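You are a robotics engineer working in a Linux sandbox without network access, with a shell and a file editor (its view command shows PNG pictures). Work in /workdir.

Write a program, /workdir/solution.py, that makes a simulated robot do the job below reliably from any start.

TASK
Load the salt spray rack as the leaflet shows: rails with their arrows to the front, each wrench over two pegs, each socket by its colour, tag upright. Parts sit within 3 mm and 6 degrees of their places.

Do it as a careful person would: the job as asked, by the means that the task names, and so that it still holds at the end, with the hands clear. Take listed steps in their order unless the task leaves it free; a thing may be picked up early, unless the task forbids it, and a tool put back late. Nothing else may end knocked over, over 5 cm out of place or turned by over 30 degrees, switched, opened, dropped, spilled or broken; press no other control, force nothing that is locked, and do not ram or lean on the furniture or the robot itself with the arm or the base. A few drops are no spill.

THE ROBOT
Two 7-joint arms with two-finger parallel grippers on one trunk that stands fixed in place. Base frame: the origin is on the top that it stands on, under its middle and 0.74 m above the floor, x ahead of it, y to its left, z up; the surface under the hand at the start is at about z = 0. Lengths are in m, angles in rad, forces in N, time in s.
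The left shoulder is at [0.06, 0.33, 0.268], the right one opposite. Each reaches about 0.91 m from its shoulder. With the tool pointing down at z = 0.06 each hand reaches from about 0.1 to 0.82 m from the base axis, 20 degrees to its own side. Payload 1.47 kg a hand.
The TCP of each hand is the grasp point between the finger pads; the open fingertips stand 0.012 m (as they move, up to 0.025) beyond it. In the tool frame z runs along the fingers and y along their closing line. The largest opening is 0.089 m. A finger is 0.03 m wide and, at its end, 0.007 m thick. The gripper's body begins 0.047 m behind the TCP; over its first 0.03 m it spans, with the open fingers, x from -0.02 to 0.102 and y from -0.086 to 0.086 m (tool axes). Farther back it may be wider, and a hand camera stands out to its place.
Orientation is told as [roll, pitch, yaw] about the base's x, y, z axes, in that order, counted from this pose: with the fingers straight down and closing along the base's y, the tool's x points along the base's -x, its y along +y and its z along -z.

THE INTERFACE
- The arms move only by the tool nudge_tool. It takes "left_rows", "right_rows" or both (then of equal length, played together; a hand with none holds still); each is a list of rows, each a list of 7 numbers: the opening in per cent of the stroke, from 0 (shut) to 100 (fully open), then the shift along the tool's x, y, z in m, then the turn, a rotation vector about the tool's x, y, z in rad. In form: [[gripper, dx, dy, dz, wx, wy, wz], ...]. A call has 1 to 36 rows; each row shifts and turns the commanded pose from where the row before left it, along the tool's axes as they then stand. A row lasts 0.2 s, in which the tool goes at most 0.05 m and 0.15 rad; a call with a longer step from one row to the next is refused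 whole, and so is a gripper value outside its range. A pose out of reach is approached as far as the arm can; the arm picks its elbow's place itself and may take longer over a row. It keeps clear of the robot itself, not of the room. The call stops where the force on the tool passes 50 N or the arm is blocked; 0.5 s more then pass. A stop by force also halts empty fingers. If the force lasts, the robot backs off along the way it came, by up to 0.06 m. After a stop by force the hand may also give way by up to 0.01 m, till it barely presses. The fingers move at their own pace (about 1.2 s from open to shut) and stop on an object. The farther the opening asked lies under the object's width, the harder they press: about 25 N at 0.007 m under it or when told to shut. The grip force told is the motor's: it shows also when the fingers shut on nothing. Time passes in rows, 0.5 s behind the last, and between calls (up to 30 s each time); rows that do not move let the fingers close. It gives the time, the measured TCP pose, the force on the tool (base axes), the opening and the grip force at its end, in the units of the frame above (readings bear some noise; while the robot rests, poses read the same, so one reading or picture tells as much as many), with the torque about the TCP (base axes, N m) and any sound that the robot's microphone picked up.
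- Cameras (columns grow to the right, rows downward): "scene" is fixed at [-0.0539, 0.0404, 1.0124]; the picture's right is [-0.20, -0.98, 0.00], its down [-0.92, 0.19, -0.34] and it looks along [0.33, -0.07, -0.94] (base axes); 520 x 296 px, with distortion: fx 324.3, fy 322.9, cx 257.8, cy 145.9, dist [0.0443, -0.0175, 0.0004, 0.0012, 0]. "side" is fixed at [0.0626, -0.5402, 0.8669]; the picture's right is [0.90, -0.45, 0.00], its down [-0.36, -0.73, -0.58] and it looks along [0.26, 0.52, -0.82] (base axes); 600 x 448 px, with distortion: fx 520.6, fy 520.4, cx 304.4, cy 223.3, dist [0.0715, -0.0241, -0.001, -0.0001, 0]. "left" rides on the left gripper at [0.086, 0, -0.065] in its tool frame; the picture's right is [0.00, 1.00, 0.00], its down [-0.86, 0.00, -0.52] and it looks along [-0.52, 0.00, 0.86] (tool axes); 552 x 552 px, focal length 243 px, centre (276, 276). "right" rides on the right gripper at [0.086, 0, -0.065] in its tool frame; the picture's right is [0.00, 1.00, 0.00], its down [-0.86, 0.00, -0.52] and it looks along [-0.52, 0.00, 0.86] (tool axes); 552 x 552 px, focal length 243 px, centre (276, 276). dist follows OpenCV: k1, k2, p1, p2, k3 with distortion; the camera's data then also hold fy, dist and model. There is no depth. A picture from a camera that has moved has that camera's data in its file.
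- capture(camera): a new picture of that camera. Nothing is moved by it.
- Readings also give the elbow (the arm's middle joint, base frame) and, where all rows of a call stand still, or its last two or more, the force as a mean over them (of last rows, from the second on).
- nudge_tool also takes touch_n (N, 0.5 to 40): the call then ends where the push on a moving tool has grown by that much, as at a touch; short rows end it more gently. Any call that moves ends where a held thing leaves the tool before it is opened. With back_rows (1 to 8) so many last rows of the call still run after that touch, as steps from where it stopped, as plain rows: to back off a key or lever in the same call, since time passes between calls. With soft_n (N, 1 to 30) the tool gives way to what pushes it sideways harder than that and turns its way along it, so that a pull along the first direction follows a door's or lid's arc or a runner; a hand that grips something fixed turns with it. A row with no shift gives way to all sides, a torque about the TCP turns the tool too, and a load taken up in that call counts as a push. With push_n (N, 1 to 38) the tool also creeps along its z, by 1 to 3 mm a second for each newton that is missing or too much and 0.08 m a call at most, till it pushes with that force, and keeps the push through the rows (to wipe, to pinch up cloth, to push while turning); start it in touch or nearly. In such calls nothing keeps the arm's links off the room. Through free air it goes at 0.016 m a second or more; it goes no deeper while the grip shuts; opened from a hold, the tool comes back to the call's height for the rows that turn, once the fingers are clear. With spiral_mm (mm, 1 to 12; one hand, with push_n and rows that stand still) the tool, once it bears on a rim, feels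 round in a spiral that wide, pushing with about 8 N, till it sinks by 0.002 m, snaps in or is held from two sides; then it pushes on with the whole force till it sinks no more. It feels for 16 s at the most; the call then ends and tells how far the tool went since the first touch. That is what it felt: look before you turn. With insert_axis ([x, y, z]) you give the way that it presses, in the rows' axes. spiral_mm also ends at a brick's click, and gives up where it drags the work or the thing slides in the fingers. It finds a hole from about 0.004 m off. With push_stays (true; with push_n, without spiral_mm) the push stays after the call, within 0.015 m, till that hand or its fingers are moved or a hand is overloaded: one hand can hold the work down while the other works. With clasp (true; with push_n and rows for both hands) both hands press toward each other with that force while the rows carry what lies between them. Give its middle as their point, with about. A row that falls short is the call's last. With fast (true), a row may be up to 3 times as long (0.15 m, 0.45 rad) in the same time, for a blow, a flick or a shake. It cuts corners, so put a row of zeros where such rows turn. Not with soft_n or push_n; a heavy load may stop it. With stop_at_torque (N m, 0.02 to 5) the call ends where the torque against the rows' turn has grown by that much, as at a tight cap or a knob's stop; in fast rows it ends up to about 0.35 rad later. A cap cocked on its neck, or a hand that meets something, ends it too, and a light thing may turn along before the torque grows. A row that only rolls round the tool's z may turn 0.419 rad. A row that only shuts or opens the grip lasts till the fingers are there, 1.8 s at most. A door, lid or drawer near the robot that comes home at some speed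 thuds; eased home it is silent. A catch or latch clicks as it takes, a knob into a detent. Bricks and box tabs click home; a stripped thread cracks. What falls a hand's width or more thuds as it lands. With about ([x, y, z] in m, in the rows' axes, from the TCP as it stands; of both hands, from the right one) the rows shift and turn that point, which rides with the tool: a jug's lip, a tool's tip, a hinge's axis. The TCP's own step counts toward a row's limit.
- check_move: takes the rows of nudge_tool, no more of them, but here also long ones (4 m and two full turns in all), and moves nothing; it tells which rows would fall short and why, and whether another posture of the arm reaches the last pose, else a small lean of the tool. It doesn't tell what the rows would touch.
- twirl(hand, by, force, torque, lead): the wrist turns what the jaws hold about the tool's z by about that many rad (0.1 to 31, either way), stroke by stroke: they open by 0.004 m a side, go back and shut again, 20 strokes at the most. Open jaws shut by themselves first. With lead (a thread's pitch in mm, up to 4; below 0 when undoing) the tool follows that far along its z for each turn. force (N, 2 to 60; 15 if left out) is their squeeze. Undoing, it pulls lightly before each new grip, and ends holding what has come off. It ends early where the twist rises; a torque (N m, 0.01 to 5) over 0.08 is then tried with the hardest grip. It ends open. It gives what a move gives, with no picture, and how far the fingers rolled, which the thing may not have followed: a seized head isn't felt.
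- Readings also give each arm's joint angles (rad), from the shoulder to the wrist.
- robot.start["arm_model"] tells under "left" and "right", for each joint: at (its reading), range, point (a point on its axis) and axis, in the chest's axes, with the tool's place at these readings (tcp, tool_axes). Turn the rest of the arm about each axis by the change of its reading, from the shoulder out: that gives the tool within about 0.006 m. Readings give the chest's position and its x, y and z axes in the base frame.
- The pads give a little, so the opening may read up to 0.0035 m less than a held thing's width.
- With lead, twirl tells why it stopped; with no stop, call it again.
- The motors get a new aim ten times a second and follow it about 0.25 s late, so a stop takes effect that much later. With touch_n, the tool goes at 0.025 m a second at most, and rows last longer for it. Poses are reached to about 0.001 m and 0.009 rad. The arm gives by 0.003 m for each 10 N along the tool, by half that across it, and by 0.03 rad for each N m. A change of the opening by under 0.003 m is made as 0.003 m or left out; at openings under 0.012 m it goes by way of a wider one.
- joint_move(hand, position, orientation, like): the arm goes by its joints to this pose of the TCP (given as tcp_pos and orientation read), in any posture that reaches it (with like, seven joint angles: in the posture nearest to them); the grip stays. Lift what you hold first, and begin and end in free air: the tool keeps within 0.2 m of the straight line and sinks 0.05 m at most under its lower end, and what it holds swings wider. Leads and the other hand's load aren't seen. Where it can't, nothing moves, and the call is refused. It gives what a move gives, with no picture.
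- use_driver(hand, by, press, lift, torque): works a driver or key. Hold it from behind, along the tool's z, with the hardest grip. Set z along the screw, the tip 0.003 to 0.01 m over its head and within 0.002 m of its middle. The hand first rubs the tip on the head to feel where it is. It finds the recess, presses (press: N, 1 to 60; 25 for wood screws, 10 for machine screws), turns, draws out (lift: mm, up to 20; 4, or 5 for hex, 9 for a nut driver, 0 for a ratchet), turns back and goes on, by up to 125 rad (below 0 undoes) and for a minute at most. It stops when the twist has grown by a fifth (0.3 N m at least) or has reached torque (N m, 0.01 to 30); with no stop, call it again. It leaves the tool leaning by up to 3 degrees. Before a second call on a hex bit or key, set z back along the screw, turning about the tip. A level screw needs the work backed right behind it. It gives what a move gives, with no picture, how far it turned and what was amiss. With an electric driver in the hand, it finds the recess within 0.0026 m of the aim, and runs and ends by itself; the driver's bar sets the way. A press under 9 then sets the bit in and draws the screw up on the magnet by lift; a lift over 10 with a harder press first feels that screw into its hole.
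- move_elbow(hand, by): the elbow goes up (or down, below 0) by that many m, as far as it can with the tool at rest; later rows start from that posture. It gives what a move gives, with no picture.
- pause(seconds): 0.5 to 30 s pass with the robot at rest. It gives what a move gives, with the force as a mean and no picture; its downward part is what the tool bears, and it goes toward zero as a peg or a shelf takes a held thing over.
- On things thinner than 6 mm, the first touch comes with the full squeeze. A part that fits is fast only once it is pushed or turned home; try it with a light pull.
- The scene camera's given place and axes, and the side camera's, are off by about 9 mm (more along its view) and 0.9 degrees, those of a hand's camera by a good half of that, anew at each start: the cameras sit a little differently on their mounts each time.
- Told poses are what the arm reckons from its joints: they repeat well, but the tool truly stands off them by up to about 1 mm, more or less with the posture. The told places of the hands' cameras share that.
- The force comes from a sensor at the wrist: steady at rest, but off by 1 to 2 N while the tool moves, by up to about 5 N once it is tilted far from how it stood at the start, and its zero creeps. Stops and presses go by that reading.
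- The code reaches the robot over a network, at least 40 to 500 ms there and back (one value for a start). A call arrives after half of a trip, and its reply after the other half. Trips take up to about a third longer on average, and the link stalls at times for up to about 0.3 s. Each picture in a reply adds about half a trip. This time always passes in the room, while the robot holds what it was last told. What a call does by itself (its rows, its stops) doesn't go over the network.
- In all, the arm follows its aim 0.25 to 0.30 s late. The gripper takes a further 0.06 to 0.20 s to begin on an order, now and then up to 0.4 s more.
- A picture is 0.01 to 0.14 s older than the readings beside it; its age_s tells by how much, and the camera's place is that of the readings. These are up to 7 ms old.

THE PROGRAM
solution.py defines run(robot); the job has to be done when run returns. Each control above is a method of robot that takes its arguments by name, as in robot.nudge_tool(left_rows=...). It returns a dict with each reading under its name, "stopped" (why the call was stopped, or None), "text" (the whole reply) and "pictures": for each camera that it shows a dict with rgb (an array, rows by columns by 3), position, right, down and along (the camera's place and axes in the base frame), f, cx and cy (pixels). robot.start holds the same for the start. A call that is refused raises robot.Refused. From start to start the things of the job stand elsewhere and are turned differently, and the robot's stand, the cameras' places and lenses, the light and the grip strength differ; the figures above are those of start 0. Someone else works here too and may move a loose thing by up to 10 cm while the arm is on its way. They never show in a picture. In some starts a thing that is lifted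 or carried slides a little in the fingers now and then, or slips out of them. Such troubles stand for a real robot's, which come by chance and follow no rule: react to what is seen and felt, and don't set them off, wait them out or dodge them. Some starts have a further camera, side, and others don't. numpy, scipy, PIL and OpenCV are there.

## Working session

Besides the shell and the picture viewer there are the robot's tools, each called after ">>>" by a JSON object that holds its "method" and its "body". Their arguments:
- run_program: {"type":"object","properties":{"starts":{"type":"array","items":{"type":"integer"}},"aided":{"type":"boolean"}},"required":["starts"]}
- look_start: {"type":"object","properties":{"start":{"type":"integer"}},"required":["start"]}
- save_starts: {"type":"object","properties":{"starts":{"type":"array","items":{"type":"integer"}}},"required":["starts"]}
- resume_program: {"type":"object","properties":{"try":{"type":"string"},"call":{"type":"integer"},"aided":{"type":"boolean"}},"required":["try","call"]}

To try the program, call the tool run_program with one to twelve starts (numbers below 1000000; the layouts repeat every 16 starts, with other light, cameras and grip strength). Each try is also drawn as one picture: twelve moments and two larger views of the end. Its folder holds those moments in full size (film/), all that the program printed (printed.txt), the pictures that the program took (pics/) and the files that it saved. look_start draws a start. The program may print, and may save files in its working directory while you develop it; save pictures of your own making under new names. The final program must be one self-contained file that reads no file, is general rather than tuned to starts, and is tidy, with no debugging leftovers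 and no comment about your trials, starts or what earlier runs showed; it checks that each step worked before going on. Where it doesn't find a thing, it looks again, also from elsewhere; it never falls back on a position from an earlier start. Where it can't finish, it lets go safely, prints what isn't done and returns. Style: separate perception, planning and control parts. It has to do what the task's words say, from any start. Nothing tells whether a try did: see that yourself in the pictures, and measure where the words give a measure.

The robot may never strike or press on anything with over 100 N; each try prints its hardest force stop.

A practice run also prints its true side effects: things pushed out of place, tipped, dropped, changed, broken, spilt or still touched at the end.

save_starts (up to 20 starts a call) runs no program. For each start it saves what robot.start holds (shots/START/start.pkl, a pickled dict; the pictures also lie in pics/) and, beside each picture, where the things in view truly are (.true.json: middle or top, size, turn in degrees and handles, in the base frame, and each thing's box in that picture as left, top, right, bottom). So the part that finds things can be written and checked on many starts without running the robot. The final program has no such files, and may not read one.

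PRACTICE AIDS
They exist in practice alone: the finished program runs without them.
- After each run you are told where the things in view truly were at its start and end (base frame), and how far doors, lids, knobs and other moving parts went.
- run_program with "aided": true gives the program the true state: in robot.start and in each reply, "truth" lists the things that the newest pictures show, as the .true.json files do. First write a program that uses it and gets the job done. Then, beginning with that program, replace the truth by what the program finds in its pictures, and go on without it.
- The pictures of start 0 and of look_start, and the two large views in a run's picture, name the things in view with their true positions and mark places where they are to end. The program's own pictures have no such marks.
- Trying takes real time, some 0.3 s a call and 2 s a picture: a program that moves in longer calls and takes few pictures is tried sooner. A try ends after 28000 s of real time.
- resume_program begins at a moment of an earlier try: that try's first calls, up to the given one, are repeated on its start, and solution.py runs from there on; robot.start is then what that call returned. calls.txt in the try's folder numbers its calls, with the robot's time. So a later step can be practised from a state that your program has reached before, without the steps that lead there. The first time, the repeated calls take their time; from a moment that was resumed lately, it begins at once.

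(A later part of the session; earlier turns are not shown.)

```bash
cd /workdir && cat src/00_head.py src/10_geom.py src/20_things.py src/25_hand.py
```

```text
"""Loads the salt spray rack as its leaflet shows.

The file has four parts: geometry (poses and the shapes of the things), perception (finding
those shapes in the hand cameras' pictures), planning (grasps and arm postures) and control
(the moves, each one checked before the next).
"""
import copy
import itertools
from contextlib import suppress
from dataclasses import dataclass, field, replace
from functools import cache, cached_property, lru_cache

import cv2
import numpy as np
from scipy.spatial import KDTree
from scipy.spatial.transform import Rotation

MM = 1e-3
DEG = np.pi / 180
X, Y, Z = np.eye(3)
DOWN = np.diag([-1.0, 1.0, -1.0])       # upside down: the tool's axes at roll, pitch and yaw 0


# ======================================================================================
# Geometry: poses (4 x 4 matrices) and shapes
# ======================================================================================

def turn(rotvec):
    return cv2.Rodrigues(np.asarray(rotvec, float))[0]


def rotvec(rotation):
    return Rotation.from_matrix(rotation[:3, :3]).as_rotvec()


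def pose(position=(0, 0, 0), rotation=None):
    matrix = np.eye(4)
    matrix[:3, 3] = position
    if rotation is not None:
        matrix[:3, :3] = rotation[:3, :3]
    return matrix


def flat_pose(x, y, z=0.0, yaw=0.0):
    return pose((x, y, z), turn((0, 0, yaw)))


def inverse(matrix):
    return pose(-matrix[:3, :3].T @ matrix[:3, 3], matrix[:3, :3].T)


def apply(matrix, points):
    return np.asarray(points) @ matrix[:3, :3].T + matrix[:3, 3]


def shifted(matrix, shift):
    return pose(matrix[:3, 3] + shift, matrix)


def raised(matrix, height):
    return shifted(matrix, (0, 0, height))


def unit(vectors):
    vectors = np.asarray(vectors, float)
    return vectors / (np.linalg.norm(vectors, axis=-1, keepdims=True) + 1e-12)


def wrap(angle):
    return (angle + np.pi) % (2 * np.pi) - np.pi


def yaw_of(matrix):
    return np.arctan2(matrix[1, 0], matrix[0, 0])


def angle_between(a, b):
    return np.arccos(np.clip(unit(a) @ unit(b), -1, 1))


def angle_of(matrix):
    return np.arccos(np.clip((np.trace(matrix[:3, :3]) - 1) / 2, -1, 1))


def distance(a, b):
    return np.linalg.norm(a[:3, 3] - b[:3, 3])


def between(a, b, share):
    return pose(a[:3, 3] + share * (b[:3, 3] - a[:3, 3]),
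                a[:3, :3] @ turn(share * rotvec(inverse(a) @ b)))


class Shape:
    """A rigid thing: convex solids that hide and block, their painted skin, and their edges.

    It is built from measures in mm and kept in m. Round solids stand along the shape's z.
    """
    SIDES = 16

    def __init__(self, colour=None, spacing=2.5, grain=3.5):
        self.colour, self.spacing, self.grain = colour, spacing, grain
        self.mirrors = False                # whether, lying, it shows the lamps as streaks along its z
        self.points, self.tangents = np.zeros((0, 3)), np.zeros((0, 3))
        self.flanks = np.zeros((0, 6))      # x, y, z, radius, slope, side: outlines of round solids
        self.planes = np.zeros((0, self.SIDES + 2, 4))
        self.spheres = np.zeros((0, 4))
        self.corners, self.hulls = np.zeros((0, 3)), []
        self.skin, self.paint = np.zeros((0, 3)), np.zeros(0, object)
        self.print = np.zeros((0, 2, 3))    # points and normals of the dark print that marks its upper end

    @cached_property
    def middle(self):
        return (self.corners.min(0) + self.corners.max(0)) / 2

    @cached_property
    def radius(self):
        return np.linalg.norm(self.corners - self.middle, axis=1).max()

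    @staticmethod
    def steps(length, spacing, least=1):
        count = max(least, int(round(length / spacing)))
        return (np.arange(count) + 0.5) / count

    def edge(self, points, tangents):
        self.points = np.vstack([self.points, points * MM])
        self.tangents = np.vstack([self.tangents, np.broadcast_to(unit(tangents), points.shape)])

    def line(self, a, b):
        a, b = np.array(a, float), np.array(b, float)
        self.edge(a + self.steps(np.linalg.norm(b - a), self.spacing)[:, None] * (b - a), b - a)

    def outline(self, corners):
        for a, b in zip(corners, np.roll(corners, -1, axis=0)):
            self.line(a, b)

    def rectangle(self, x, y, z, width, depth):
        corners = np.array([(x + i * width / 2, y + j * depth / 2, z)
                            for i, j in ((-1, -1), (1, -1), (1, 1), (-1, 1))])
        self.outline(corners)
        return corners

    def circle(self, x, y, z, radius):
        angle = 2 * np.pi * self.steps(2 * np.pi * radius, self.spacing, 12)
        cos, sin = np.cos(angle), np.sin(angle)
        self.edge(np.c_[x + radius * cos, y + radius * sin, z + 0 * cos], np.c_[-sin, cos, 0 * cos])

    def dots(self, points, colour):
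        self.skin = np.vstack([self.skin, np.reshape(points, (-1, 3)) * MM])
        self.paint = np.r_[self.paint, [colour] * (len(self.skin) - len(self.paint))]

    def patch(self, corners, colour, grain=None):
        """Paints the face between four corners."""
        a, b, c, d = np.array(corners, float)
        across, along = (self.steps(np.linalg.norm(side), grain or self.grain) for side in (b - a, d - a))
        near, far = a + across[:, None] * (b - a), d + across[:, None] * (c - d)
        self.dots(near + along[:, None, None] * (far - near), colour)

    def hoop(self, x, y, z, radius, colour):
        """Paints a level circle."""
        angle = 2 * np.pi * self.steps(2 * np.pi * radius, self.grain)
        self.dots(np.c_[x + radius * np.cos(angle), y + radius * np.sin(angle), z + 0 * angle], colour)

    def scrape(self, x, y, z, width, depth):
        """Takes the paint off a level rectangle."""
        gone = (np.abs(self.skin / MM - (x, y, z)) < (width / 2, depth / 2, 0.7)).all(1)
        self.paint[gone] = None

    def solid(self, foot, top):
        """Adds the convex solid between two level, counter-clockwise polygons."""
        foot, top = np.array(foot) * MM, np.array(top) * MM
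        normals = unit(np.cross(np.roll(foot, -1, axis=0) - foot, top - foot))
        planes = np.tile([0, 0, 1, -top[0, 2]], (self.SIDES + 2, 1))
        planes[0] = 0, 0, -1, foot[0, 2]
        planes[2:2 + len(foot)] = np.c_[normals, -(normals * foot).sum(1)]
        corners = np.vstack([foot, top])
        middle = corners.mean(0)
        self.planes = np.concatenate([self.planes, planes[None]])
        self.spheres = np.vstack([self.spheres, [*middle, np.linalg.norm(corners - middle, axis=1).max()]])
        self.corners = np.vstack([self.corners, corners])
        self.hulls.append(corners)

    def box(self, x, y, z0, z1, width, depth):
        foot, top = self.rectangle(x, y, z0, width, depth), self.rectangle(x, y, z1, width, depth)
        self.solid(foot, top)
        self.patch(top, self.colour)
        for k in range(4):
            self.line(foot[k], top[k])
            self.patch([foot[k - 1], foot[k], top[k], top[k - 1]], self.colour)

    def lathe(self, x, y, profile, bore=0.0, rims=(0, -1)):
        """Adds a round body from its (z, radius) profile; rims are the corners that show as edges."""
        angle = 2 * np.pi * np.arange(self.SIDES) / self.SIDES
        rings = [np.c_[x + r * np.cos(angle), y + r * np.sin(angle), z + 0 * angle] for z, r in profile]
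        for index in rims:
            self.circle(x, y, *profile[index])
        for (z0, r0), (z1, r1), foot, top in zip(profile, profile[1:], rings, rings[1:]):
            self.solid(foot, top)
            length = np.hypot(z1 - z0, r1 - r0)
            for t, side in itertools.product(self.steps(length, self.spacing), (-1, 1)):
                place = np.array([x, y, z0 + t * (z1 - z0), r0 + t * (r1 - r0)]) * MM
                self.flanks = np.vstack([self.flanks, [*place, (r1 - r0) / (z1 - z0), side]])
            for t in self.steps(length, self.grain):
                self.hoop(x, y, z0 + t * (z1 - z0), r0 + t * (r1 - r0), self.colour)
        height, radius = profile[-1]
        for t in self.steps(radius - bore, self.grain):
            self.hoop(x, y, height, bore + t * (radius - bore), self.colour)

    def edges_from(self, eye):
        """Edge points and their directions for an eye in the shape's frame, hidden ones included."""
        x, y, z, radius, slope, side = self.flanks.T
        reach = (radius + slope * (eye[2] - z)) / (np.hypot(eye[0] - x, eye[1] - y) + 1e-9)
        angle = np.arctan2(eye[1] - y, eye[0] - x) + side * np.arccos(np.clip(reach, -1, 1))
        cos, sin = np.cos(angle), np.sin(angle)
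        points = np.vstack([self.points, np.c_[x + radius * cos, y + radius * sin, z]])
        tangents = np.vstack([self.tangents, unit(np.c_[slope * cos, slope * sin, 1 + 0 * cos])])
        return points, tangents, np.r_[np.ones(len(self.points), bool), np.abs(reach) < 1]

    def hides(self, points, eye, margin=-0.25 * MM):
        """Which points the solids, grown by the margin, hide from the eye (all in the shape's frame)."""
        rays, centres = eye - points, eye - self.spheres[:, :3]
        lengths, reaches = np.einsum('pk,pk->p', rays, rays)[:, None], rays @ centres.T
        along = np.clip(reaches / lengths, 0, 1)
        misses = np.einsum('sk,sk->s', centres, centres) - 2 * along * reaches + along ** 2 * lengths
        point, solid = np.nonzero(misses < (self.spheres[:, 3] + 2 * max(margin, 0)) ** 2)
        near = (self.planes[solid, :, :3] @ points[point, :, None])[..., 0].T + self.planes[solid, :, 3].T - margin
        far = (self.planes @ np.r_[eye, 1])[solid].T - margin
        crossing = near / np.where(near == far, 1e-12, near - far)
        enter = np.where(near > 0, np.where(far > 0, 2.0, crossing), 0.0).max(0)
        leave = np.where((far > 0) & (near <= 0), crossing, 1.0).min(0)
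        hidden = np.zeros(len(points), bool)
        hidden[point[enter < leave]] = True
        return hidden

    def clearance(self, points):
        """How far each point (in the shape's frame) lies outside the solids, at the least."""
        depths = points @ self.planes[..., :3].reshape(-1, 3).T + self.planes[..., 3].ravel()
        return depths.reshape(len(points), *self.planes.shape[:2]).max(2).min(1)


# ======================================================================================
# The things of the job (measures in mm) and their places on the rack
# ======================================================================================

MAST = np.array([-60, 0]) * MM
COLOURS = ('silver', 'black', 'gold', 'blue')           # of the sockets and the wrenches
PLATE = 14.0                                            # height of the rack's plate
SOCKET_PEGS = [(-112.0 + 48 * k, 85.2) for k in range(4)]
LABEL_Y = 63.3
RING, SLOT = (98.2, 78.3), (-113.3, 20.1)
RAIL_PLACE, RAIL_SPLAY = (75.2, -35.55), 15.9 * DEG     # of the right rail; the left one mirrors it
RAIL_PEGS = {'blue': (54.7, 3.35), 'gold': (18.25, 4.43), 'black': (-18.2, 5.5), 'silver': (-54.6, 6.55)}
# Half the length between the rings, their outer radius and thickness, both bores, the shaft's width.
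WRENCHES = {'blue': (60.1, 8.2, 7.4, (4.3, 4.85), 8.4), 'gold': (70.1, 9.7, 8.0, (5.35, 5.9), 9.7),
            'black': (80.2, 11.2, 8.6, (6.45, 7.05), 10.9), 'silver': (90.1, 12.7, 9.2, (7.65, 8.15), 12.1)}


def peg(shape, x, y, z0, z1, radius):
    shape.lathe(x, y, [(z0, radius), (z1 - 2, radius), (z1, radius - 1.15)])


def rack_shape():
    shape = Shape('slate', spacing=3.5, grain=7)
    shape.box(0, 0, 0, 13.6, 275.3, 231.6)
    plate = shape.hulls.pop()           # only its sides are closed to a search, for things may lie on it
    shape.hulls += [plate[[k, (k + 1) % 4, k + 4, (k + 1) % 4 + 4]] for k in range(4)]
    shape.colour, shape.spacing, shape.grain = 'white', 2.0, 3.0
    for (x, y), colour in zip(SOCKET_PEGS, ('white', 'black', 'gold', 'blue')):
        peg(shape, x, y, PLATE, 34, 5.5)
        shape.scrape(x, LABEL_Y, PLATE, 44, 14)
        label = shape.rectangle(x, LABEL_Y, 14.3, 42, 12)
        shape.patch(label, colour, 4)
        shape.hulls.append(label * MM)
    for side, (x, y) in itertools.product((-1, 1), ((65.2, -0.45), (85.2, -70.65))):
        peg(shape, side * x, y, PLATE, 30, 4.0)
    shape.lathe(*RING, [(PLATE, 21), (30, 21)], bore=16.7)
    shape.circle(*RING, 30, 16.7)
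    shape.box(*SLOT, PLATE, 26, 44, 16)
    shape.rectangle(*SLOT, 26, 38.1, 7.3)
    shape.scrape(*SLOT, 26, 39, 8)
    return shape


def rail_shape():
    shape = Shape('white')
    shape.box(0, 0, 0, 22, 22, 140)
    for y, radius in RAIL_PEGS.values():
        peg(shape, 0, y, 22, 36, radius)
    for y in (-36.45, 36.45):
        shape.scrape(0, y, 22, 11, 11)
        shape.circle(0, y, 22, 4.43)
    shape.scrape(0, 0, 22, 16, 17)
    shape.outline([(0, -7.7, 22), (7.2, 7.45, 22), (-7.2, 7.45, 22)])
    shape.patch([(-5.5, 6.5, 22), (5.5, 6.5, 22), (0, -5, 22), (0, -5, 22)], 'red', 2)
    return shape


def wrench_shape(colour):
    half, radius, thickness, bores, width = WRENCHES[colour]
    shape = Shape(colour, spacing=1.5, grain=3)
    for side, bore in zip((-1, 1), bores):
        shape.lathe(side * half, 0, [(-thickness / 2, radius - 0.2), (thickness / 2, radius - 0.3)], bore)
        shape.circle(side * half, 0, thickness / 2, bore)
    shape.spacing = 4.0
    shape.box(0, 0, -2.5, 2.5, 2 * (half - radius + 1), width)
    return shape


def socket_shape(colour):
    shape = Shape(colour, spacing=1.5, grain=3)
    shape.lathe(0, 0, [(0, 11.2), (15, 11.2), (18, 12.7), (37.3, 12.7), (38, 12.1)], bore=10.7)
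    shape.outline([(10.7 * np.sin(angle), 10.7 * np.cos(angle), 38) for angle in np.arange(6) * np.pi / 3])
    shape.circle(0, 0, 0, 7.2)
    shape.mirrors = colour == 'silver'
    return shape


def tag_shape():
    shape = Shape('gold', spacing=1.5, grain=3)
    shape.box(0, 0, 0, 46, 36, 4)
    shape.print = np.array([(np.array([x, 2 * side, 38]) * MM, side * Y) for x in range(-14, 15) for side in (-1, 1)])
    return shape


def tube_shape():
    shape = Shape('white', spacing=2.0)
    shape.lathe(0, 0, [(0, 15), (75, 15)], bore=11.85)
    shape.circle(0, 0, 75, 11.85)
    normals = [turn(angle * DEG * Z) @ X for angle in range(0, 360, 6)]
    shape.print = np.array([((15 * normal + 66 * Z) * MM, normal) for normal in normals])
    return shape


def funnel_shape():
    shape = Shape('orange', spacing=2.0)
    shape.lathe(0, 0, [(0, 9.5), (1.5, 11), (15, 11)], bore=11, rims=(0,))
    shape.lathe(0, 0, [(15, 17.7), (20, 17.7), (34, 28), (46, 28)], bore=25.4, rims=(-1,))
    shape.circle(0, 0, 46, 25.4)
    return shape


def tag_holder_shape():
    shape = Shape('white')
    shape.box(0, 0, 0, 5.7, 52, 36)
    shape.box(0, 0, 5.7, 18, 44, 16)
    return shape


def funnel_holder_shape():
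    shape = Shape('white')
    shape.lathe(0, 0, [(0, 26), (5, 26)], bore=16)
    shape.lathe(0, 0, [(5, 16), (24, 16)], bore=11.9)
    shape.circle(0, 0, 24, 11.9)
    return shape


def wrench_rest_shape():
    shape = Shape('wood', spacing=3.5, grain=4)
    for side in (-1, 1):
        shape.box(0, side * 37.5, 0, 14, 170, 12)
        shape.box(side * 80.5, 0, 0, 4, 9, 63)
    return shape


def leaflet_shape():
    shape = Shape('white', spacing=10, grain=8)
    foot, top = ([(-210, y, z), (210, y, z), (210, 193, z), (-210, 193, z)] for y, z in ((0, 2), (186, 264)))
    shape.solid(foot, top)
    shape.outline([foot[0], foot[1], top[1], top[0]])
    shape.patch([foot[0], foot[1], top[1], top[0]], 'white')
    for side in (0, 1):
        shape.patch([foot[side], foot[3 - side], top[3 - side], top[side]], None)
    shape.spacing = 5
    for picture in ([(60, 12), (143, 12), (143, 79), (60, 79)], [(-153, 28), (-70, 14), (-52, 63), (-135, 75)]):
        corners = np.array([(x, 0.579 * up, 2 + 0.815 * up) for x, up in picture])
        shape.outline(corners)
        shape.patch(corners, 'black')
    return shape


def instrument_stand_shape():
    shape = Shape('slate', spacing=4, grain=6)
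    shape.box(0, 0, 0, 8, 188, 63)
    shape.box(0, 0, 102, 110, 188, 40)
    for side in (-1, 1):
        shape.box(side * 91, 0, 8, 102, 6, 40)
    for x, shape.colour, radius, top in ((-58, 'white', 16, 126), (0, 'blue', 12, 127), (58, 'red', 13, 139)):
        shape.lathe(x, 0, [(110, radius), (top, radius)])
    for y, colour in ((-90, 'gold'), (-133, 'orange'), (-176, 'orange')):       # the metal bars that lie behind it
        bar = np.array([(-148, y - 14, 22), (130, y - 14, 22), (130, y + 14, 22), (-148, y + 14, 22)])
        shape.patch(bar, colour, 14)
        shape.hulls.append(bar * MM)
    return shape


def robot_shape():
    """The robot's two columns and its camera mast, in the base frame."""
    shape = Shape(spacing=50, grain=9)
    for side, (z0, z1, radius) in itertools.product((-1, 1), ((0, 12, 63), (12, 190, 50), (190, 340, 68))):
        shape.lathe(60, side * 330, [(z0, radius), (z1, radius)])
    for side, z in itertools.product((-1, 1), range(0, 340, 9)):    # the robot keeps its hands this far off
        shape.hoop(60, side * 330, z, 71 if z < 190 else 88, None)
    shape.lathe(0, 0, [(0, 50), (68, 50)])
    shape.box(-2, 0, 68, 110, 156, 56)
    shape.lathe(*MAST / MM, [(112, 27), (700, 27)])
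    return shape


@dataclass(eq=False)
class Grip:
    """Where a part may be pinched, in mm: how far past that point the fingertips reach, and how far
    it may lie off the middle of the pads."""
    middle: tuple
    axis: tuple
    width: float
    depths: tuple
    cost: float = 0.0
    offsets: tuple = (0,)


def round_grips(height, width, depths, cost=0.0, offsets=(0, -9, 9)):
    return [Grip((0, 0, height), (np.cos(angle), np.sin(angle), 0), width, depths, cost, offsets)
            for angle in np.arange(0, 180, 15) * DEG]


@dataclass(eq=False)
class Kind:
    """A sort of thing."""
    name: str
    shape: Shape
    period: float = 2 * np.pi           # the turn about z after which it fits as before; 0 if it is round
    stand: float = 0.0                  # the height of its frame where it is laid out
    grips: list = ()
    tumbles: tuple = ()                 # turns (degrees) that bring it from upright to another way to rest
    fine_period: float = None           # the turn after which even its fine features are as the leaflet shows
    guises: tuple = (0,)                # the turns about z (degrees) that only fine features tell apart
    two_ended: bool = False             # whether it looks nearly the same end for end

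    @property
    def turns(self):
        """The turns about z at which it fits its place."""
        return np.arange(0, 2 * np.pi - 1e-6, self.period or 15 * DEG)

    def as_shown(self, yaw):
        """Whether that turn leaves even its fine features as the leaflet shows them."""
        return not self.fine_period or np.cos(2 * np.pi * yaw / self.fine_period) > 0.99

    def lookalikes(self, fallen):
        """The changes of its pose that only its fine features tell."""
        ends = [pose(), pose(2 * self.shape.middle, DOWN)] if fallen and self.two_ended else [pose()]
        return [end @ flat_pose(0, 0, 0, yaw * DEG) for end in ends for yaw in self.guises]

    def rests(self, heights):
        """The poses in which it may rest on surfaces of these heights, its middle over the origin."""
        for height, tumble in itertools.product(heights, ((0, 0, 0), *self.tumbles)):
            rotation = turn(np.multiply(tumble, DEG))
            x, y, _ = rotation @ self.shape.middle
            yield pose((-x, -y, height - (self.shape.corners @ rotation[2]).min()), rotation)


def wrench_kind(colour):
    half, radius, *_, width = WRENCHES[colour]
    spots = [x for x in range(-60, 61, 10) if abs(x) < half - radius - 17]
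    grips = [Grip((x, 0, 0), axis, across, (8, 2.2), abs(x) / 15) for x in spots for axis, across in ((Y, width), (Z, 5))]
    return Kind(f'{colour} wrench', wrench_shape(colour), np.pi, 16.5 * MM, grips, tumbles=((90, 0, 0), (57, 0, 0)),
                fine_period=2 * np.pi, guises=(0, 180))


def socket_kind(colour):
    grips = round_grips(27, 25.4, (9, 3)) + round_grips(21, 25.4, (3,), 3, (-9, 9))
    grips.append(Grip((0, 0, 19), Z, 38, (8, 2), 2, (0, -9, 9)))
    return Kind(f'{colour} socket', socket_shape(colour), 0, grips=grips, tumbles=OVER,
                fine_period=np.pi / 3, guises=(0, 15, 30, 45), two_ended=True)


OVER = ((90, 0, 0), (180, 0, 0))
RACK = Kind('rack', rack_shape())
RAIL = Kind('rail', rail_shape(), tumbles=((0, 90, 0), (0, -90, 0), (90, 0, 0), (-90, 0, 0)), guises=(0, 180),
            grips=[Grip((0, y, 13), X, 22, (8, 2), abs(y) / 40) for y in range(-54, 55, 18)]
            + [Grip((0, y, 18), Z, 36, (9, 6), 2 + abs(y) / 40, (0, -7, 7)) for y, _ in RAIL_PEGS.values()])
TAG = Kind('tag', tag_shape(), np.pi, 6 * MM, tumbles=((90, 0, 0), (0, 90, 0)), two_ended=True,
           grips=[Grip((0, 0, 34), Y, 4, (12, 4)), Grip((0, 0, 23), Y, 4, (1, -9), 1.5, (0, -12, 12)),
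                  Grip((0, 0, 34), X, 36, (12, 4, 0.5), 1.5), Grip((0, 0, 12), X, 36, (4, 0.5), 3),
                  Grip((0, 0, 23), Z, 46, (4, 0.5), 3, (0, -12, 12))]
           + [Grip((0, 0, z), X, 36, (0.5,), 3, (-14.5, 14.5)) for z in (28, 38)])
TUBE = Kind('tube', tube_shape(), 0, tumbles=OVER, two_ended=True,
            grips=round_grips(58, 30, (12, 4)) + round_grips(40, 30, (8, 4), 1) + round_grips(17, 30, (4,), 2)
            + [Grip((0, 0, 37.5), Z, 75, (8, 2), 2, (0, -9, 9))])
FUNNEL = Kind('funnel', funnel_shape(), 0, tumbles=((62.4, 0, 0), *OVER),
              grips=round_grips(40, 56, (10, 4)) + round_grips(7, 22, (5, 2), 2, (0, -11, 11)))
TAG_HOLDER = Kind('tag holder', tag_holder_shape(), np.pi)
FURNITURE = [Kind('leaflet', leaflet_shape()), Kind('instrument stand', instrument_stand_shape()),
             Kind('funnel holder', funnel_holder_shape(), 0), Kind('wrench rest', wrench_rest_shape(), np.pi)]


@dataclass(eq=False)
class Step:
    """A part's place in the rack's frame, and how far it goes down over its pegs or into its hole."""
    name: str
    kind: Kind
    place: np.ndarray
    depth: float


def leaflet_steps():
    def step(name, kind, x, y, z, depth, yaw=0.0):
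        return Step(name or kind.name, kind, flat_pose(x * MM, y * MM, z * MM, yaw), depth * MM)

    x, y = RAIL_PLACE
    steps = [step(f'{name} rail', RAIL, side * x, y, PLATE, 16, side * RAIL_SPLAY)
             for name, side in (('left', -1), ('right', 1))]
    steps += [step('', wrench_kind(colour), 0, y + along * np.cos(RAIL_SPLAY), 36 + WRENCHES[colour][2] / 2, 14)
              for colour, (along, _) in RAIL_PEGS.items()]
    steps += [step('', socket_kind(colour), *place, PLATE, 20) for colour, place in zip(COLOURS, SOCKET_PEGS)]
    return steps + [step('', TAG, *SLOT, PLATE, 12), step('', TUBE, *RING, PLATE, 16),
                    step('', FUNNEL, *RING, 74, 15)]


STEPS = leaflet_steps()


# ======================================================================================
# The hand
# ======================================================================================

STROKE, SHUT = 0.0889, 0.003
LENS = np.array([0.086, 0, -0.065])
PALM = np.array([((-27, -54, -60), (27, 54, -45))]) * MM
BACK_OF_HAND = np.array([((-38, -54, -170), (38, 54, -60)), ((-60, -25, -125), (-30, 25, -80)),
                         ((30, -15, -105), (75, 15, -76)), ((71, -15, -105), (109, 15, -61)),
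                         ((-48, -48, -290), (48, 48, -170))]) * MM


def tool_pose(position, yaw, lean=(0, 0, 0)):
    return pose(position, turn(lean) @ turn((0, 0, yaw)) @ DOWN)


def fingertip(gap):
    """How far the fingertips stand beyond the TCP: they swing forward as they close."""
    return np.sqrt(0.055 ** 2 - (gap / 2 - 0.009) ** 2) - 0.030


@lru_cache
def finger_boxes(gap):
    """Lower and upper corners of the boxes that make up the fingers, in the tool's frame."""
    y, z = gap / 2 / MM, fingertip(gap) / MM
    finger = [(15, 6.5, 0, 42), (8.5, 12.5, 7, 42), (15, 19, 34, 54), (15, 36, 46, 66), (18, 52, 57, 90)]
    boxes = [((-half, low, z - top), (half, high, z - bottom))
             for half, out, bottom, top in finger for low, high in ((y, y + out), (-y - out, -y))]
    return np.array(boxes) * MM


def hand_boxes(gap):
    return np.vstack([finger_boxes(gap), PALM, BACK_OF_HAND])
```

```bash
cd /workdir && cat src/30_view.py src/35_search.py
```

```text
# ======================================================================================
# Perception 1: pictures, and shapes fitted to their edges
# ======================================================================================

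# Each paint's ranges of warmth (red over blue), hue (green per warmth) and lightness.
# They are logarithms, counted from the colour of the table.
ANY = (-9, 9)
PAINTS = {'blue': ((-9, -0.27), ANY, ANY), 'gold': ((0.2, 9), (0.14, 0.8), ANY),
          'orange': ((0.33, 9), (-0.25, 0.1), ANY), 'wood': ((0.18, 0.62), (-0.1, 0.14), ANY),
          'red': ((0.25, 9), (-9, -0.28), ANY), 'black': ((-0.27, 0.18), ANY, (-9, -0.68)),
          'white': ((-0.19, -0.035), ANY, (-0.45, 9)), 'slate': ((-0.27, -0.11), ANY, (-0.6, 0.02)),
          'silver': ((-0.27, 0.09), ANY, (-0.65, 9))}


def within(values, low, high, softness):
    margin = np.minimum((values - low) / softness(low), (high - values) / softness(high))
    return np.clip(margin + 0.5, 0, 1)


def tones_of(image):
    """Warmth, greenness and lightness of each pixel."""
    red, green, blue = np.moveaxis(np.log(image + 8), -1, 0)
    return np.stack([red - blue, green - (red + blue) / 2, (red + green + blue) / 3], -1)


@dataclass
class Camera:
    """What is learnt about a hand camera: how it truly sits on its mount, and its colour cast."""
    correction: np.ndarray = field(default_factory=pose)
    tints: list = field(default_factory=list)


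class View:
    """One picture of a hand camera."""

    def __init__(self, picture, camera, tool, gap):
        self.camera, self.tool, self.gap = camera, tool, gap
        axes = np.c_[picture['right'], picture['down'], picture['along']]
        self.told = pose(picture['position'], Rotation.from_matrix(axes).as_matrix())
        self.focal, self.centre = picture['f'], np.array([picture['cx'], picture['cy']]) - 0.5
        self.image = cv2.GaussianBlur(np.asarray(picture['rgb'], np.float32), (0, 0), 0.7)
        self.mask_hand()
        steps = np.linalg.norm(self.image[:, 1:] - self.image[:, :-1], axis=2)
        self.noise = np.median(steps[self.free[:, 1:] > 0]) + 0.3
        self.paints = {}
        tones = tones_of(self.image[self.free > 0][::7])
        self.dull = tones[(np.abs(tones[:, 0] - 0.15) < 0.25) & (tones[:, 2] > 4.2)]
        if self.eye[2] > 0.3 and len(self.dull):
            table = np.abs(self.dull[:, 0] - np.percentile(self.dull[:, 0], 72)) < 0.04
            camera.tints.append(np.median(self.dull[table, :2], axis=0))

    @property
    def pose(self):
        return self.told @ self.camera.correction

    @property
    def eye(self):
        return self.pose[:3, 3]

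    def paint(self, colour):
        """How well each pixel has that paint's colour, from 0 to 255.

        Tones count from the table's, which is the warmest of the large dull surfaces.
        """
        if colour not in self.paints:
            tint = np.median(self.camera.tints, axis=0)
            table = np.abs(self.dull[:, 0] - tint[0]) < 0.04
            lightness = np.median(self.dull[table, 2]) if table.sum() > 500 else np.log(185)
            warmth, green, light = np.moveaxis(tones_of(self.image) - np.float32([*tint, lightness]), -1, 0)
            warmths, hues, lights = PAINTS[colour]
            self.paints[colour] = np.uint8(255 * within(warmth, *warmths, lambda bound: 0.03 + 0.3 * abs(bound))
                                           * within(green / np.maximum(warmth, 0.25), *hues, lambda bound: 0.1)
                                           * within(light, *lights, lambda bound: 0.15))
        return self.paints[colour]

    def pixels(self, local):
        """Projects points given in the camera's frame."""
        return local[..., :2] / np.maximum(local[..., 2:], 1e-3) * self.focal + self.centre

    def project(self, points):
        return self.pixels(apply(inverse(self.pose), points))

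    def mask(self, corners):
        """Takes a convex solid, as far as it lies before the camera, out of the free part of the picture."""
        depths = (corners - self.eye) @ self.pose[:3, 2] - 0.01
        cuts = [(corners[a] * depths[b] - corners[b] * depths[a]) / (depths[b] - depths[a])
                for a, b in itertools.product(np.flatnonzero(depths <= 0), np.flatnonzero(depths > 0))]
        if depths.max() > 0:
            hull = cv2.convexHull(self.project(np.vstack([corners[depths > 0], *cuts])).astype(np.int32))
            cv2.fillConvexPoly(self.free, hull, 0)
            cv2.polylines(self.free, [hull], True, 0, 5)

    def mask_hand(self):
        """Marks the part of the picture that the hand's own fingers and body leave free."""
        self.free = np.zeros(self.image.shape[:2], np.uint8)
        self.free[3:-3, 3:-3] = 1
        for box in (*finger_boxes(self.gap), *PALM):
            self.mask(apply(self.tool, list(itertools.product(*box.T))))

    def without(self, bodies):
        """The view with these bodies masked, so that nothing else is taken to be where they are."""
        view = copy.copy(self)
        view.free = self.free.copy()
        for corners in (apply(body.pose, hull) for body in bodies for hull in body.shape.hulls):
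            view.mask(corners)
        return view

    def shows(self, points, blockers=()):
        """Which points lie in the free part of the picture, with none of the bodies before them."""
        column, row = np.clip(np.rint(self.project(points)), 0, len(self.free) - 1).astype(int).T
        shown = self.free[row, column] > 0
        for body in blockers:
            if shown.any() and body.near_sight(points[shown], self.eye):
                local = inverse(body.pose)
                shown[shown] = ~body.shape.hides(apply(local, points[shown]), apply(local, self.eye), 0.4 * MM)
        return shown

    def crossings(self, pixels, normals, reach):
        """Offsets and strengths (0 to 1) of the edges that cross each normal within the reach."""
        offsets = np.arange(-reach - 1, reach + 1.1, 0.5)
        lines = pixels[:, None] + offsets[:, None] * normals[:, None]
        sideways = normals[:, None, ::-1] * (1, -1)
        left, middle, right = (sample(self.image, lines + k * sideways) for k in (-1, 0, 1))
        profile = (left + middle + right) / 3
        slope = np.linalg.norm(profile[:, 2:] - profile[:, :-2], axis=2)
        aslant = np.linalg.norm(left - right, axis=2)[:, 2:-2] / 2
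        before, here, after = slope[:, :-2], slope[:, 1:-1], slope[:, 2:]
        peak = (here > before) & (here >= after) & (here > 1.5 * self.noise)
        offsets = offsets[2:-2] + 0.25 * (before - after) / np.where(peak, before - 2 * here + after, -1)
        strength = here ** 2 / (here ** 2 + (3 * self.noise) ** 2 + 4 * aslant ** 2)
        return np.where(peak, offsets, 0), np.where(peak, strength, 0)


def sample(image, pixels, interpolation=cv2.INTER_CUBIC):
    pixels = np.asarray(pixels, np.float32)
    return cv2.remap(image, pixels[..., 0], pixels[..., 1], interpolation, borderMode=cv2.BORDER_REPLICATE)


@dataclass(eq=False)
class Body:
    """A shape at a place."""
    shape: Shape
    pose: np.ndarray

    @property
    def middle(self):
        return apply(self.pose, self.shape.middle)

    @property
    def skin(self):
        return apply(self.pose, self.shape.skin)

    def near_sight(self, points, eye):
        """Whether the body may stand between the eye and any of the points."""
        centre = self.middle - eye
        rays = points - eye
        along = np.clip(rays @ centre / (rays ** 2).sum(1), 0, 1)
        return np.linalg.norm(centre - along[:, None] * rays, axis=1).min() < self.shape.radius


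class Match:
    """A body's visible edges in one view, with the picture's edges that lie near them."""

    def __init__(self, body, view, reach, blockers=()):
        self.view = view
        eye = apply(inverse(body.pose), view.eye)
        points, tangents, real = body.shape.edges_from(eye)
        real[real] = view.shows(apply(body.pose, points[real]), blockers)
        real[real] = ~body.shape.hides(points[real], eye)
        self.points, self.tangents = apply(body.pose, points[real]), tangents[real]
        self.size = len(self.points)
        if not self.size:
            return
        local = apply(inverse(view.pose), self.points)
        pixels = view.pixels(local)
        stride = view.project(apply(body.pose, points[real] + MM * tangents[real])) - pixels
        normals = unit(stride)[:, ::-1] * (1, -1)
        self.weight = np.minimum(1, np.linalg.norm(stride, axis=1) * body.shape.spacing / 2.5)
        self.offsets, self.strength = view.crossings(pixels, normals, reach)
        slope = np.c_[normals, -(normals * local[:, :2]).sum(1) / local[:, 2]] * view.focal / local[:, 2:]
        self.slope = slope @ view.pose[:3, :3].T

    def rates(self, frame):
        """Pixels that each edge point moves across its edge as the body shifts and turns in a frame."""
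        slope = self.slope @ frame[:3, :3]
        return np.c_[slope, np.cross(apply(inverse(frame), self.points), slope)]

    def pull(self, moved, blur):
        """Where the picture's edges draw the points, once they have moved so far, and how firmly."""
        near = self.strength * np.exp(-0.5 * ((self.offsets - moved[:, None]) / blur) ** 2)
        total = near.sum(1)
        return (near * self.offsets).sum(1) / (total + 1e-9), self.weight * total / (total + 0.25)

    def support(self):
        """The summed strength of the picture's edges that lie on the body's."""
        return self.weight @ (self.strength * np.exp(-0.5 * (self.offsets / 0.9) ** 2)).max(1)


def as_seen(body, view):
    """The edges of the body that face the view, each drawn to where the picture shows it."""
    shape, match = Shape(spacing=body.shape.spacing), Match(body, view, 2)
    shape.corners = body.shape.corners
    if match.size:
        nearness = match.strength * np.exp(-0.5 * match.offsets ** 2)
        offsets = match.offsets[np.arange(match.size), nearness.argmax(1)] * (nearness.max(1) > 0.25)
        points = match.points + match.slope * (offsets / (match.slope ** 2).sum(1))[:, None]
        shape.points, shape.tangents = apply(inverse(body.pose), points), match.tangents
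    return shape


def settle(matches, rates, slack, spent, reach):
    """The step of the unknowns that lays the matches on their edges, and the spread that is left.

    The unknowns are held within their slack, of which earlier steps have spent a part.
    """
    step, prior = np.zeros(len(slack)), np.diag(1 / np.square(slack))
    for blur in np.geomspace(reach / 1.7, max(reach / 4, 0.6), 7):
        normal, drive = prior.copy(), -prior @ spent
        for match, rate in zip(matches, rates):
            goal, weight = match.pull(rate @ step, blur)
            normal += rate.T @ (rate * weight[:, None]) / blur ** 2
            drive += rate.T @ (weight * goal) / blur ** 2
        step = np.linalg.solve(normal, drive)
    return step, np.linalg.inv(normal)


def stepped(step):
    return pose(step[:3], turn(step[3:]))


def slack_of(shift, tilt, lift=None, spin=None):
    """Slack in mm and degrees: level shift, tilt, rise and turn about z."""
    lift, spin = shift if lift is None else lift, tilt if spin is None else spin
    return np.maximum(np.r_[np.array([shift, shift, lift]) * MM, np.array([tilt, tilt, spin]) * DEG], 1e-6)


def fit(body, views, slack, reaches=(4, 2.5, 2), blockers=(), axes=None, riders=()):
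    """The body, moved within the slack (along the given axes) to where the views show it and its riders."""
    group, spent = [body, *riders], np.zeros(6)
    for reach in reaches:
        matches = [Match(member, view, reach, [*blockers, *(other for other in group if other is not member)])
                   for member, view in itertools.product(group, views)]
        matches = [match for match in matches if match.size]
        frame = pose(group[0].middle, axes)
        step, _ = settle(matches, [match.rates(frame) for match in matches], slack, spent, reach)
        group = [Body(member.shape, frame @ stepped(step) @ inverse(frame) @ member.pose) for member in group]
        spent += step
    return group[0]


def calibrate(bodies, views, reaches):
    """Moves the bodies on the table and corrects the cameras' mounts until all views agree."""
    cameras = list({id(view.camera): view.camera for view in views}.values())
    groups = [*bodies, *cameras, *views]
    slack = np.concatenate([slack_of(20, 0, 0, 5)] * len(bodies) + [slack_of(5, 0.6)] * len(cameras)
                           + [slack_of(0.06, 0.005)] * len(views))
    column = {id(group): slice(6 * k, 6 * k + 6) for k, group in enumerate(groups)}
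    for reach in reaches:
        matches, rates = [], []
        for body, view in itertools.product(bodies, views):
            match = Match(body, view, reach, [other for other in bodies if other is not body])
            if match.size:
                rate = np.zeros((match.size, len(slack)))
                rate[:, column[id(body)]] = match.rates(pose(body.pose[:3, 3]))
                rate[:, column[id(view)]] = rate[:, column[id(view.camera)]] = -match.rates(view.pose)
                matches.append(match)
                rates.append(rate)
        step, _ = settle(matches, rates, slack, 0 * slack, reach)
        for body in bodies:
            own = step[column[id(body)]]
            body.pose = pose(body.pose[:3, 3] + own[:3], turn(own[3:]) @ body.pose[:3, :3])
        for camera in cameras:
            camera.correction = camera.correction @ stepped(step[column[id(camera)]])
    for view in views:
        view.mask_hand()


# ======================================================================================
# Perception 2: searching the table for a thing
# ======================================================================================

class Mosaic:
    """The views laid over each other on a level grid. At a thing's own heights they agree on it."""

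    def __init__(self, views, area, cell):
        self.views, self.cell = views, cell
        self.origin = np.array(area[0], float)
        self.size = tuple(int(count) for count in (np.array(area[1]) - self.origin) / cell + 1)
        self.images = [np.uint8(cv2.GaussianBlur(view.image, (0, 0), 0.3 * cell * view.focal / view.eye[2]) + 0.5)
                       for view in views]
        self.layers = {}

    def laid(self, view, image, height):
        corner = np.c_[(self.cell, 0, 0), (0, self.cell, 0), (*self.origin, height) - view.eye]
        lens = np.array([[view.focal, 0, view.centre[0]], [0, view.focal, view.centre[1]], [0, 0, 1]])
        return cv2.warpPerspective(image, lens @ view.pose[:3, :3].T @ corner, self.size,
                                   flags=cv2.INTER_LINEAR | cv2.WARP_INVERSE_MAP)

    def shares(self, height):
        """Each view's share in each cell, out of 255: near views count most."""
        if (height, 'shares') not in self.layers:
            x, y = (self.origin[k] + self.cell * np.arange(self.size[k], dtype=np.float32) for k in (0, 1))
            weights = []
            for view in self.views:
                seen = cv2.erode(self.laid(view, view.free, height), None) * (view.eye[2] > height + 0.03)
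                reach = (x - view.eye[0]) ** 2 + (y[:, None] - view.eye[1]) ** 2 + (height - view.eye[2]) ** 2
                weights.append((seen / reach).astype(np.float32))
            self.layers[height, 'shares'] = np.uint8(np.array(weights) * (255 / (sum(weights) + 1.5)))
        return self.layers[height, 'shares']

    def layer(self, height, colour=None):
        """A paint's colour at that height or, with none, the edges as doubled-angle vectors."""
        if (height, colour) not in self.layers:
            total = 0
            for view, image, share in zip(self.views, self.images, self.shares(height)):
                share = np.float32(share) / 255
                if colour:
                    total += share / 255 * self.laid(view, view.paint(colour), height)
                    continue
                flat = self.laid(view, image, height)
                dx, dy = (cv2.Sobel(flat, cv2.CV_32F, *order, scale=1 / 8) for order in ((1, 0), (0, 1)))
                xx, yy, xy = (cv2.transform(a * b, np.ones((1, 3))) for a, b in ((dx, dx), (dy, dy), (dx, dy)))
                total += share / (xx + yy + 120) * np.array([xx - yy, 2 * xy])
            self.layers[height, colour] = total
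        return self.layers[height, colour]

    def template(self, shape, rest):
        """What shows of a resting shape from above: (point, layer, weight, edge's angle) for each mark."""
        eye = apply(inverse(rest), (0, 0, 50))
        points, tangents, real = shape.edges_from(eye)
        real &= ~shape.hides(points, eye) & (np.abs(tangents @ rest[2, :3]) < 0.9)
        groups = [(None, points[real], tangents[real] @ rest[:3, :3].T, 90)]
        if shape.mirrors and abs(rest[2, 2]) < 0.1:
            crest = shape.skin[shape.skin @ rest[2, :3] > 9.5 * MM]
            groups.append((None, crest, np.broadcast_to(rest[:3, 2], crest.shape), 40))
        colours = sorted(set(shape.paint) - {None})
        groups += [(colour, shape.skin[shape.paint == colour], None, 40 // len(colours)) for colour in colours]
        marks, step = [], 1.5 * self.cell
        for colour, points, tangents, count in groups:
            chosen = np.random.default_rng(0).permutation(len(points))[:count]
            for k, point in zip(chosen, apply(rest, points[chosen])):
                layer = self.layer(step * round(point[2] / step), colour)
                weight = (0.4 / len(colours) if colour else 1) / len(chosen)
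                marks.append((point, layer, weight, None if colour else np.arctan2(*tangents[k, 1::-1])))
        return marks

    def places(self, shape, rest, period, count):
        """The most likely poses of a shape that rests in the given way, turned by up to the period."""
        marks = self.template(shape, rest)
        width, height = self.size
        best, best_yaw = np.full((height, width), -1, np.float32), np.zeros((height, width))
        pad = int(max(np.linalg.norm(mark[0][:2]) for mark in marks) / self.cell) + 2
        for yaw in np.linspace(0, period, int(period * max(pad / 2, 7)) + 1, endpoint=False):
            total, spin = np.zeros((height + 2 * pad, width + 2 * pad), np.float32), turn((0, 0, yaw))
            for point, layer, weight, angle in marks:
                column, row = pad - np.rint((spin @ point)[:2] / self.cell).astype(int)
                window = total[row:row + height, column:column + width]
                if angle is None:
                    cv2.scaleAdd(layer, weight, window, window)
                else:
                    cv2.scaleAdd(layer[0], -weight * np.cos(2 * (angle + yaw)), window, window)
                    cv2.scaleAdd(layer[1], -weight * np.sin(2 * (angle + yaw)), window, window)
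            score = total[pad:-pad, pad:-pad]
            best_yaw[score > best] = yaw
            np.maximum(best, score, out=best)
        rows, columns = np.nonzero(best == cv2.dilate(best, np.ones((9, 9))))
        order = np.argsort(-best[rows, columns])[:count]
        return [(best[row, column], flat_pose(*self.origin + self.cell * np.array([column, row]), 0,
                                              best_yaw[row, column]) @ rest)
                for row, column in zip(rows[order], columns[order])]


def likeness(body, views, blockers=()):
    """How well the views show the body's edges and its colours, each from 0 to 1."""
    shape, edges, colours = body.shape, np.array([0, 8.0]), {}
    step = max(1, len(shape.skin) // 400)
    skin, paint = shape.skin[::step], shape.paint[::step]
    for view in views:
        match = Match(body, view, 2, blockers)
        if not match.size:
            continue
        edges += match.support(), match.weight.sum()
        shown = view.shows(apply(body.pose, skin), blockers)
        shown[shown] = ~shape.hides(skin[shown], apply(inverse(body.pose), view.eye))
        for colour in set(paint[shown]) - {None}:
            pixels = view.project(apply(body.pose, skin[shown & (paint == colour)]))
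            cells = pixels // (shape.grain * MM * view.focal / np.linalg.norm(body.middle - view.eye))
            pixels = pixels[np.unique(cells @ (1, 1e4), return_index=True)[1]]      # faces count as large as they look
            colours.setdefault(colour, []).extend(sample(view.paint(colour), [pixels], cv2.INTER_LINEAR)[0] / 255)
    weights = [min(len(values), 15) for values in colours.values()]
    return edges[0] / edges[1], np.dot([np.mean(values) for values in colours.values()], weights) / max(sum(weights), 1)


def printed(body, view, blockers):
    """How plainly the view shows a dark band where the body's print should be; below 0 if it is missing."""
    points, normals = apply(body.pose, body.shape.print[:, 0]), body.shape.print[:, 1] @ body.pose[:3, :3].T
    points = points[((unit(view.eye - points) * normals).sum(1) > 0.3) & view.shows(points, blockers)]
    if len(points) < 8:
        return 0
    rows = points + np.array([-5.5, 5.5, -1, -0.5, 0, 0.5, 1])[:, None, None] * MM * body.pose[:3, 2]
    lightness = np.log(sample(view.image, view.project(rows)).mean((1, 2)) + 8)
    return lightness[:2].min() - lightness[2:].min() - 0.015
```

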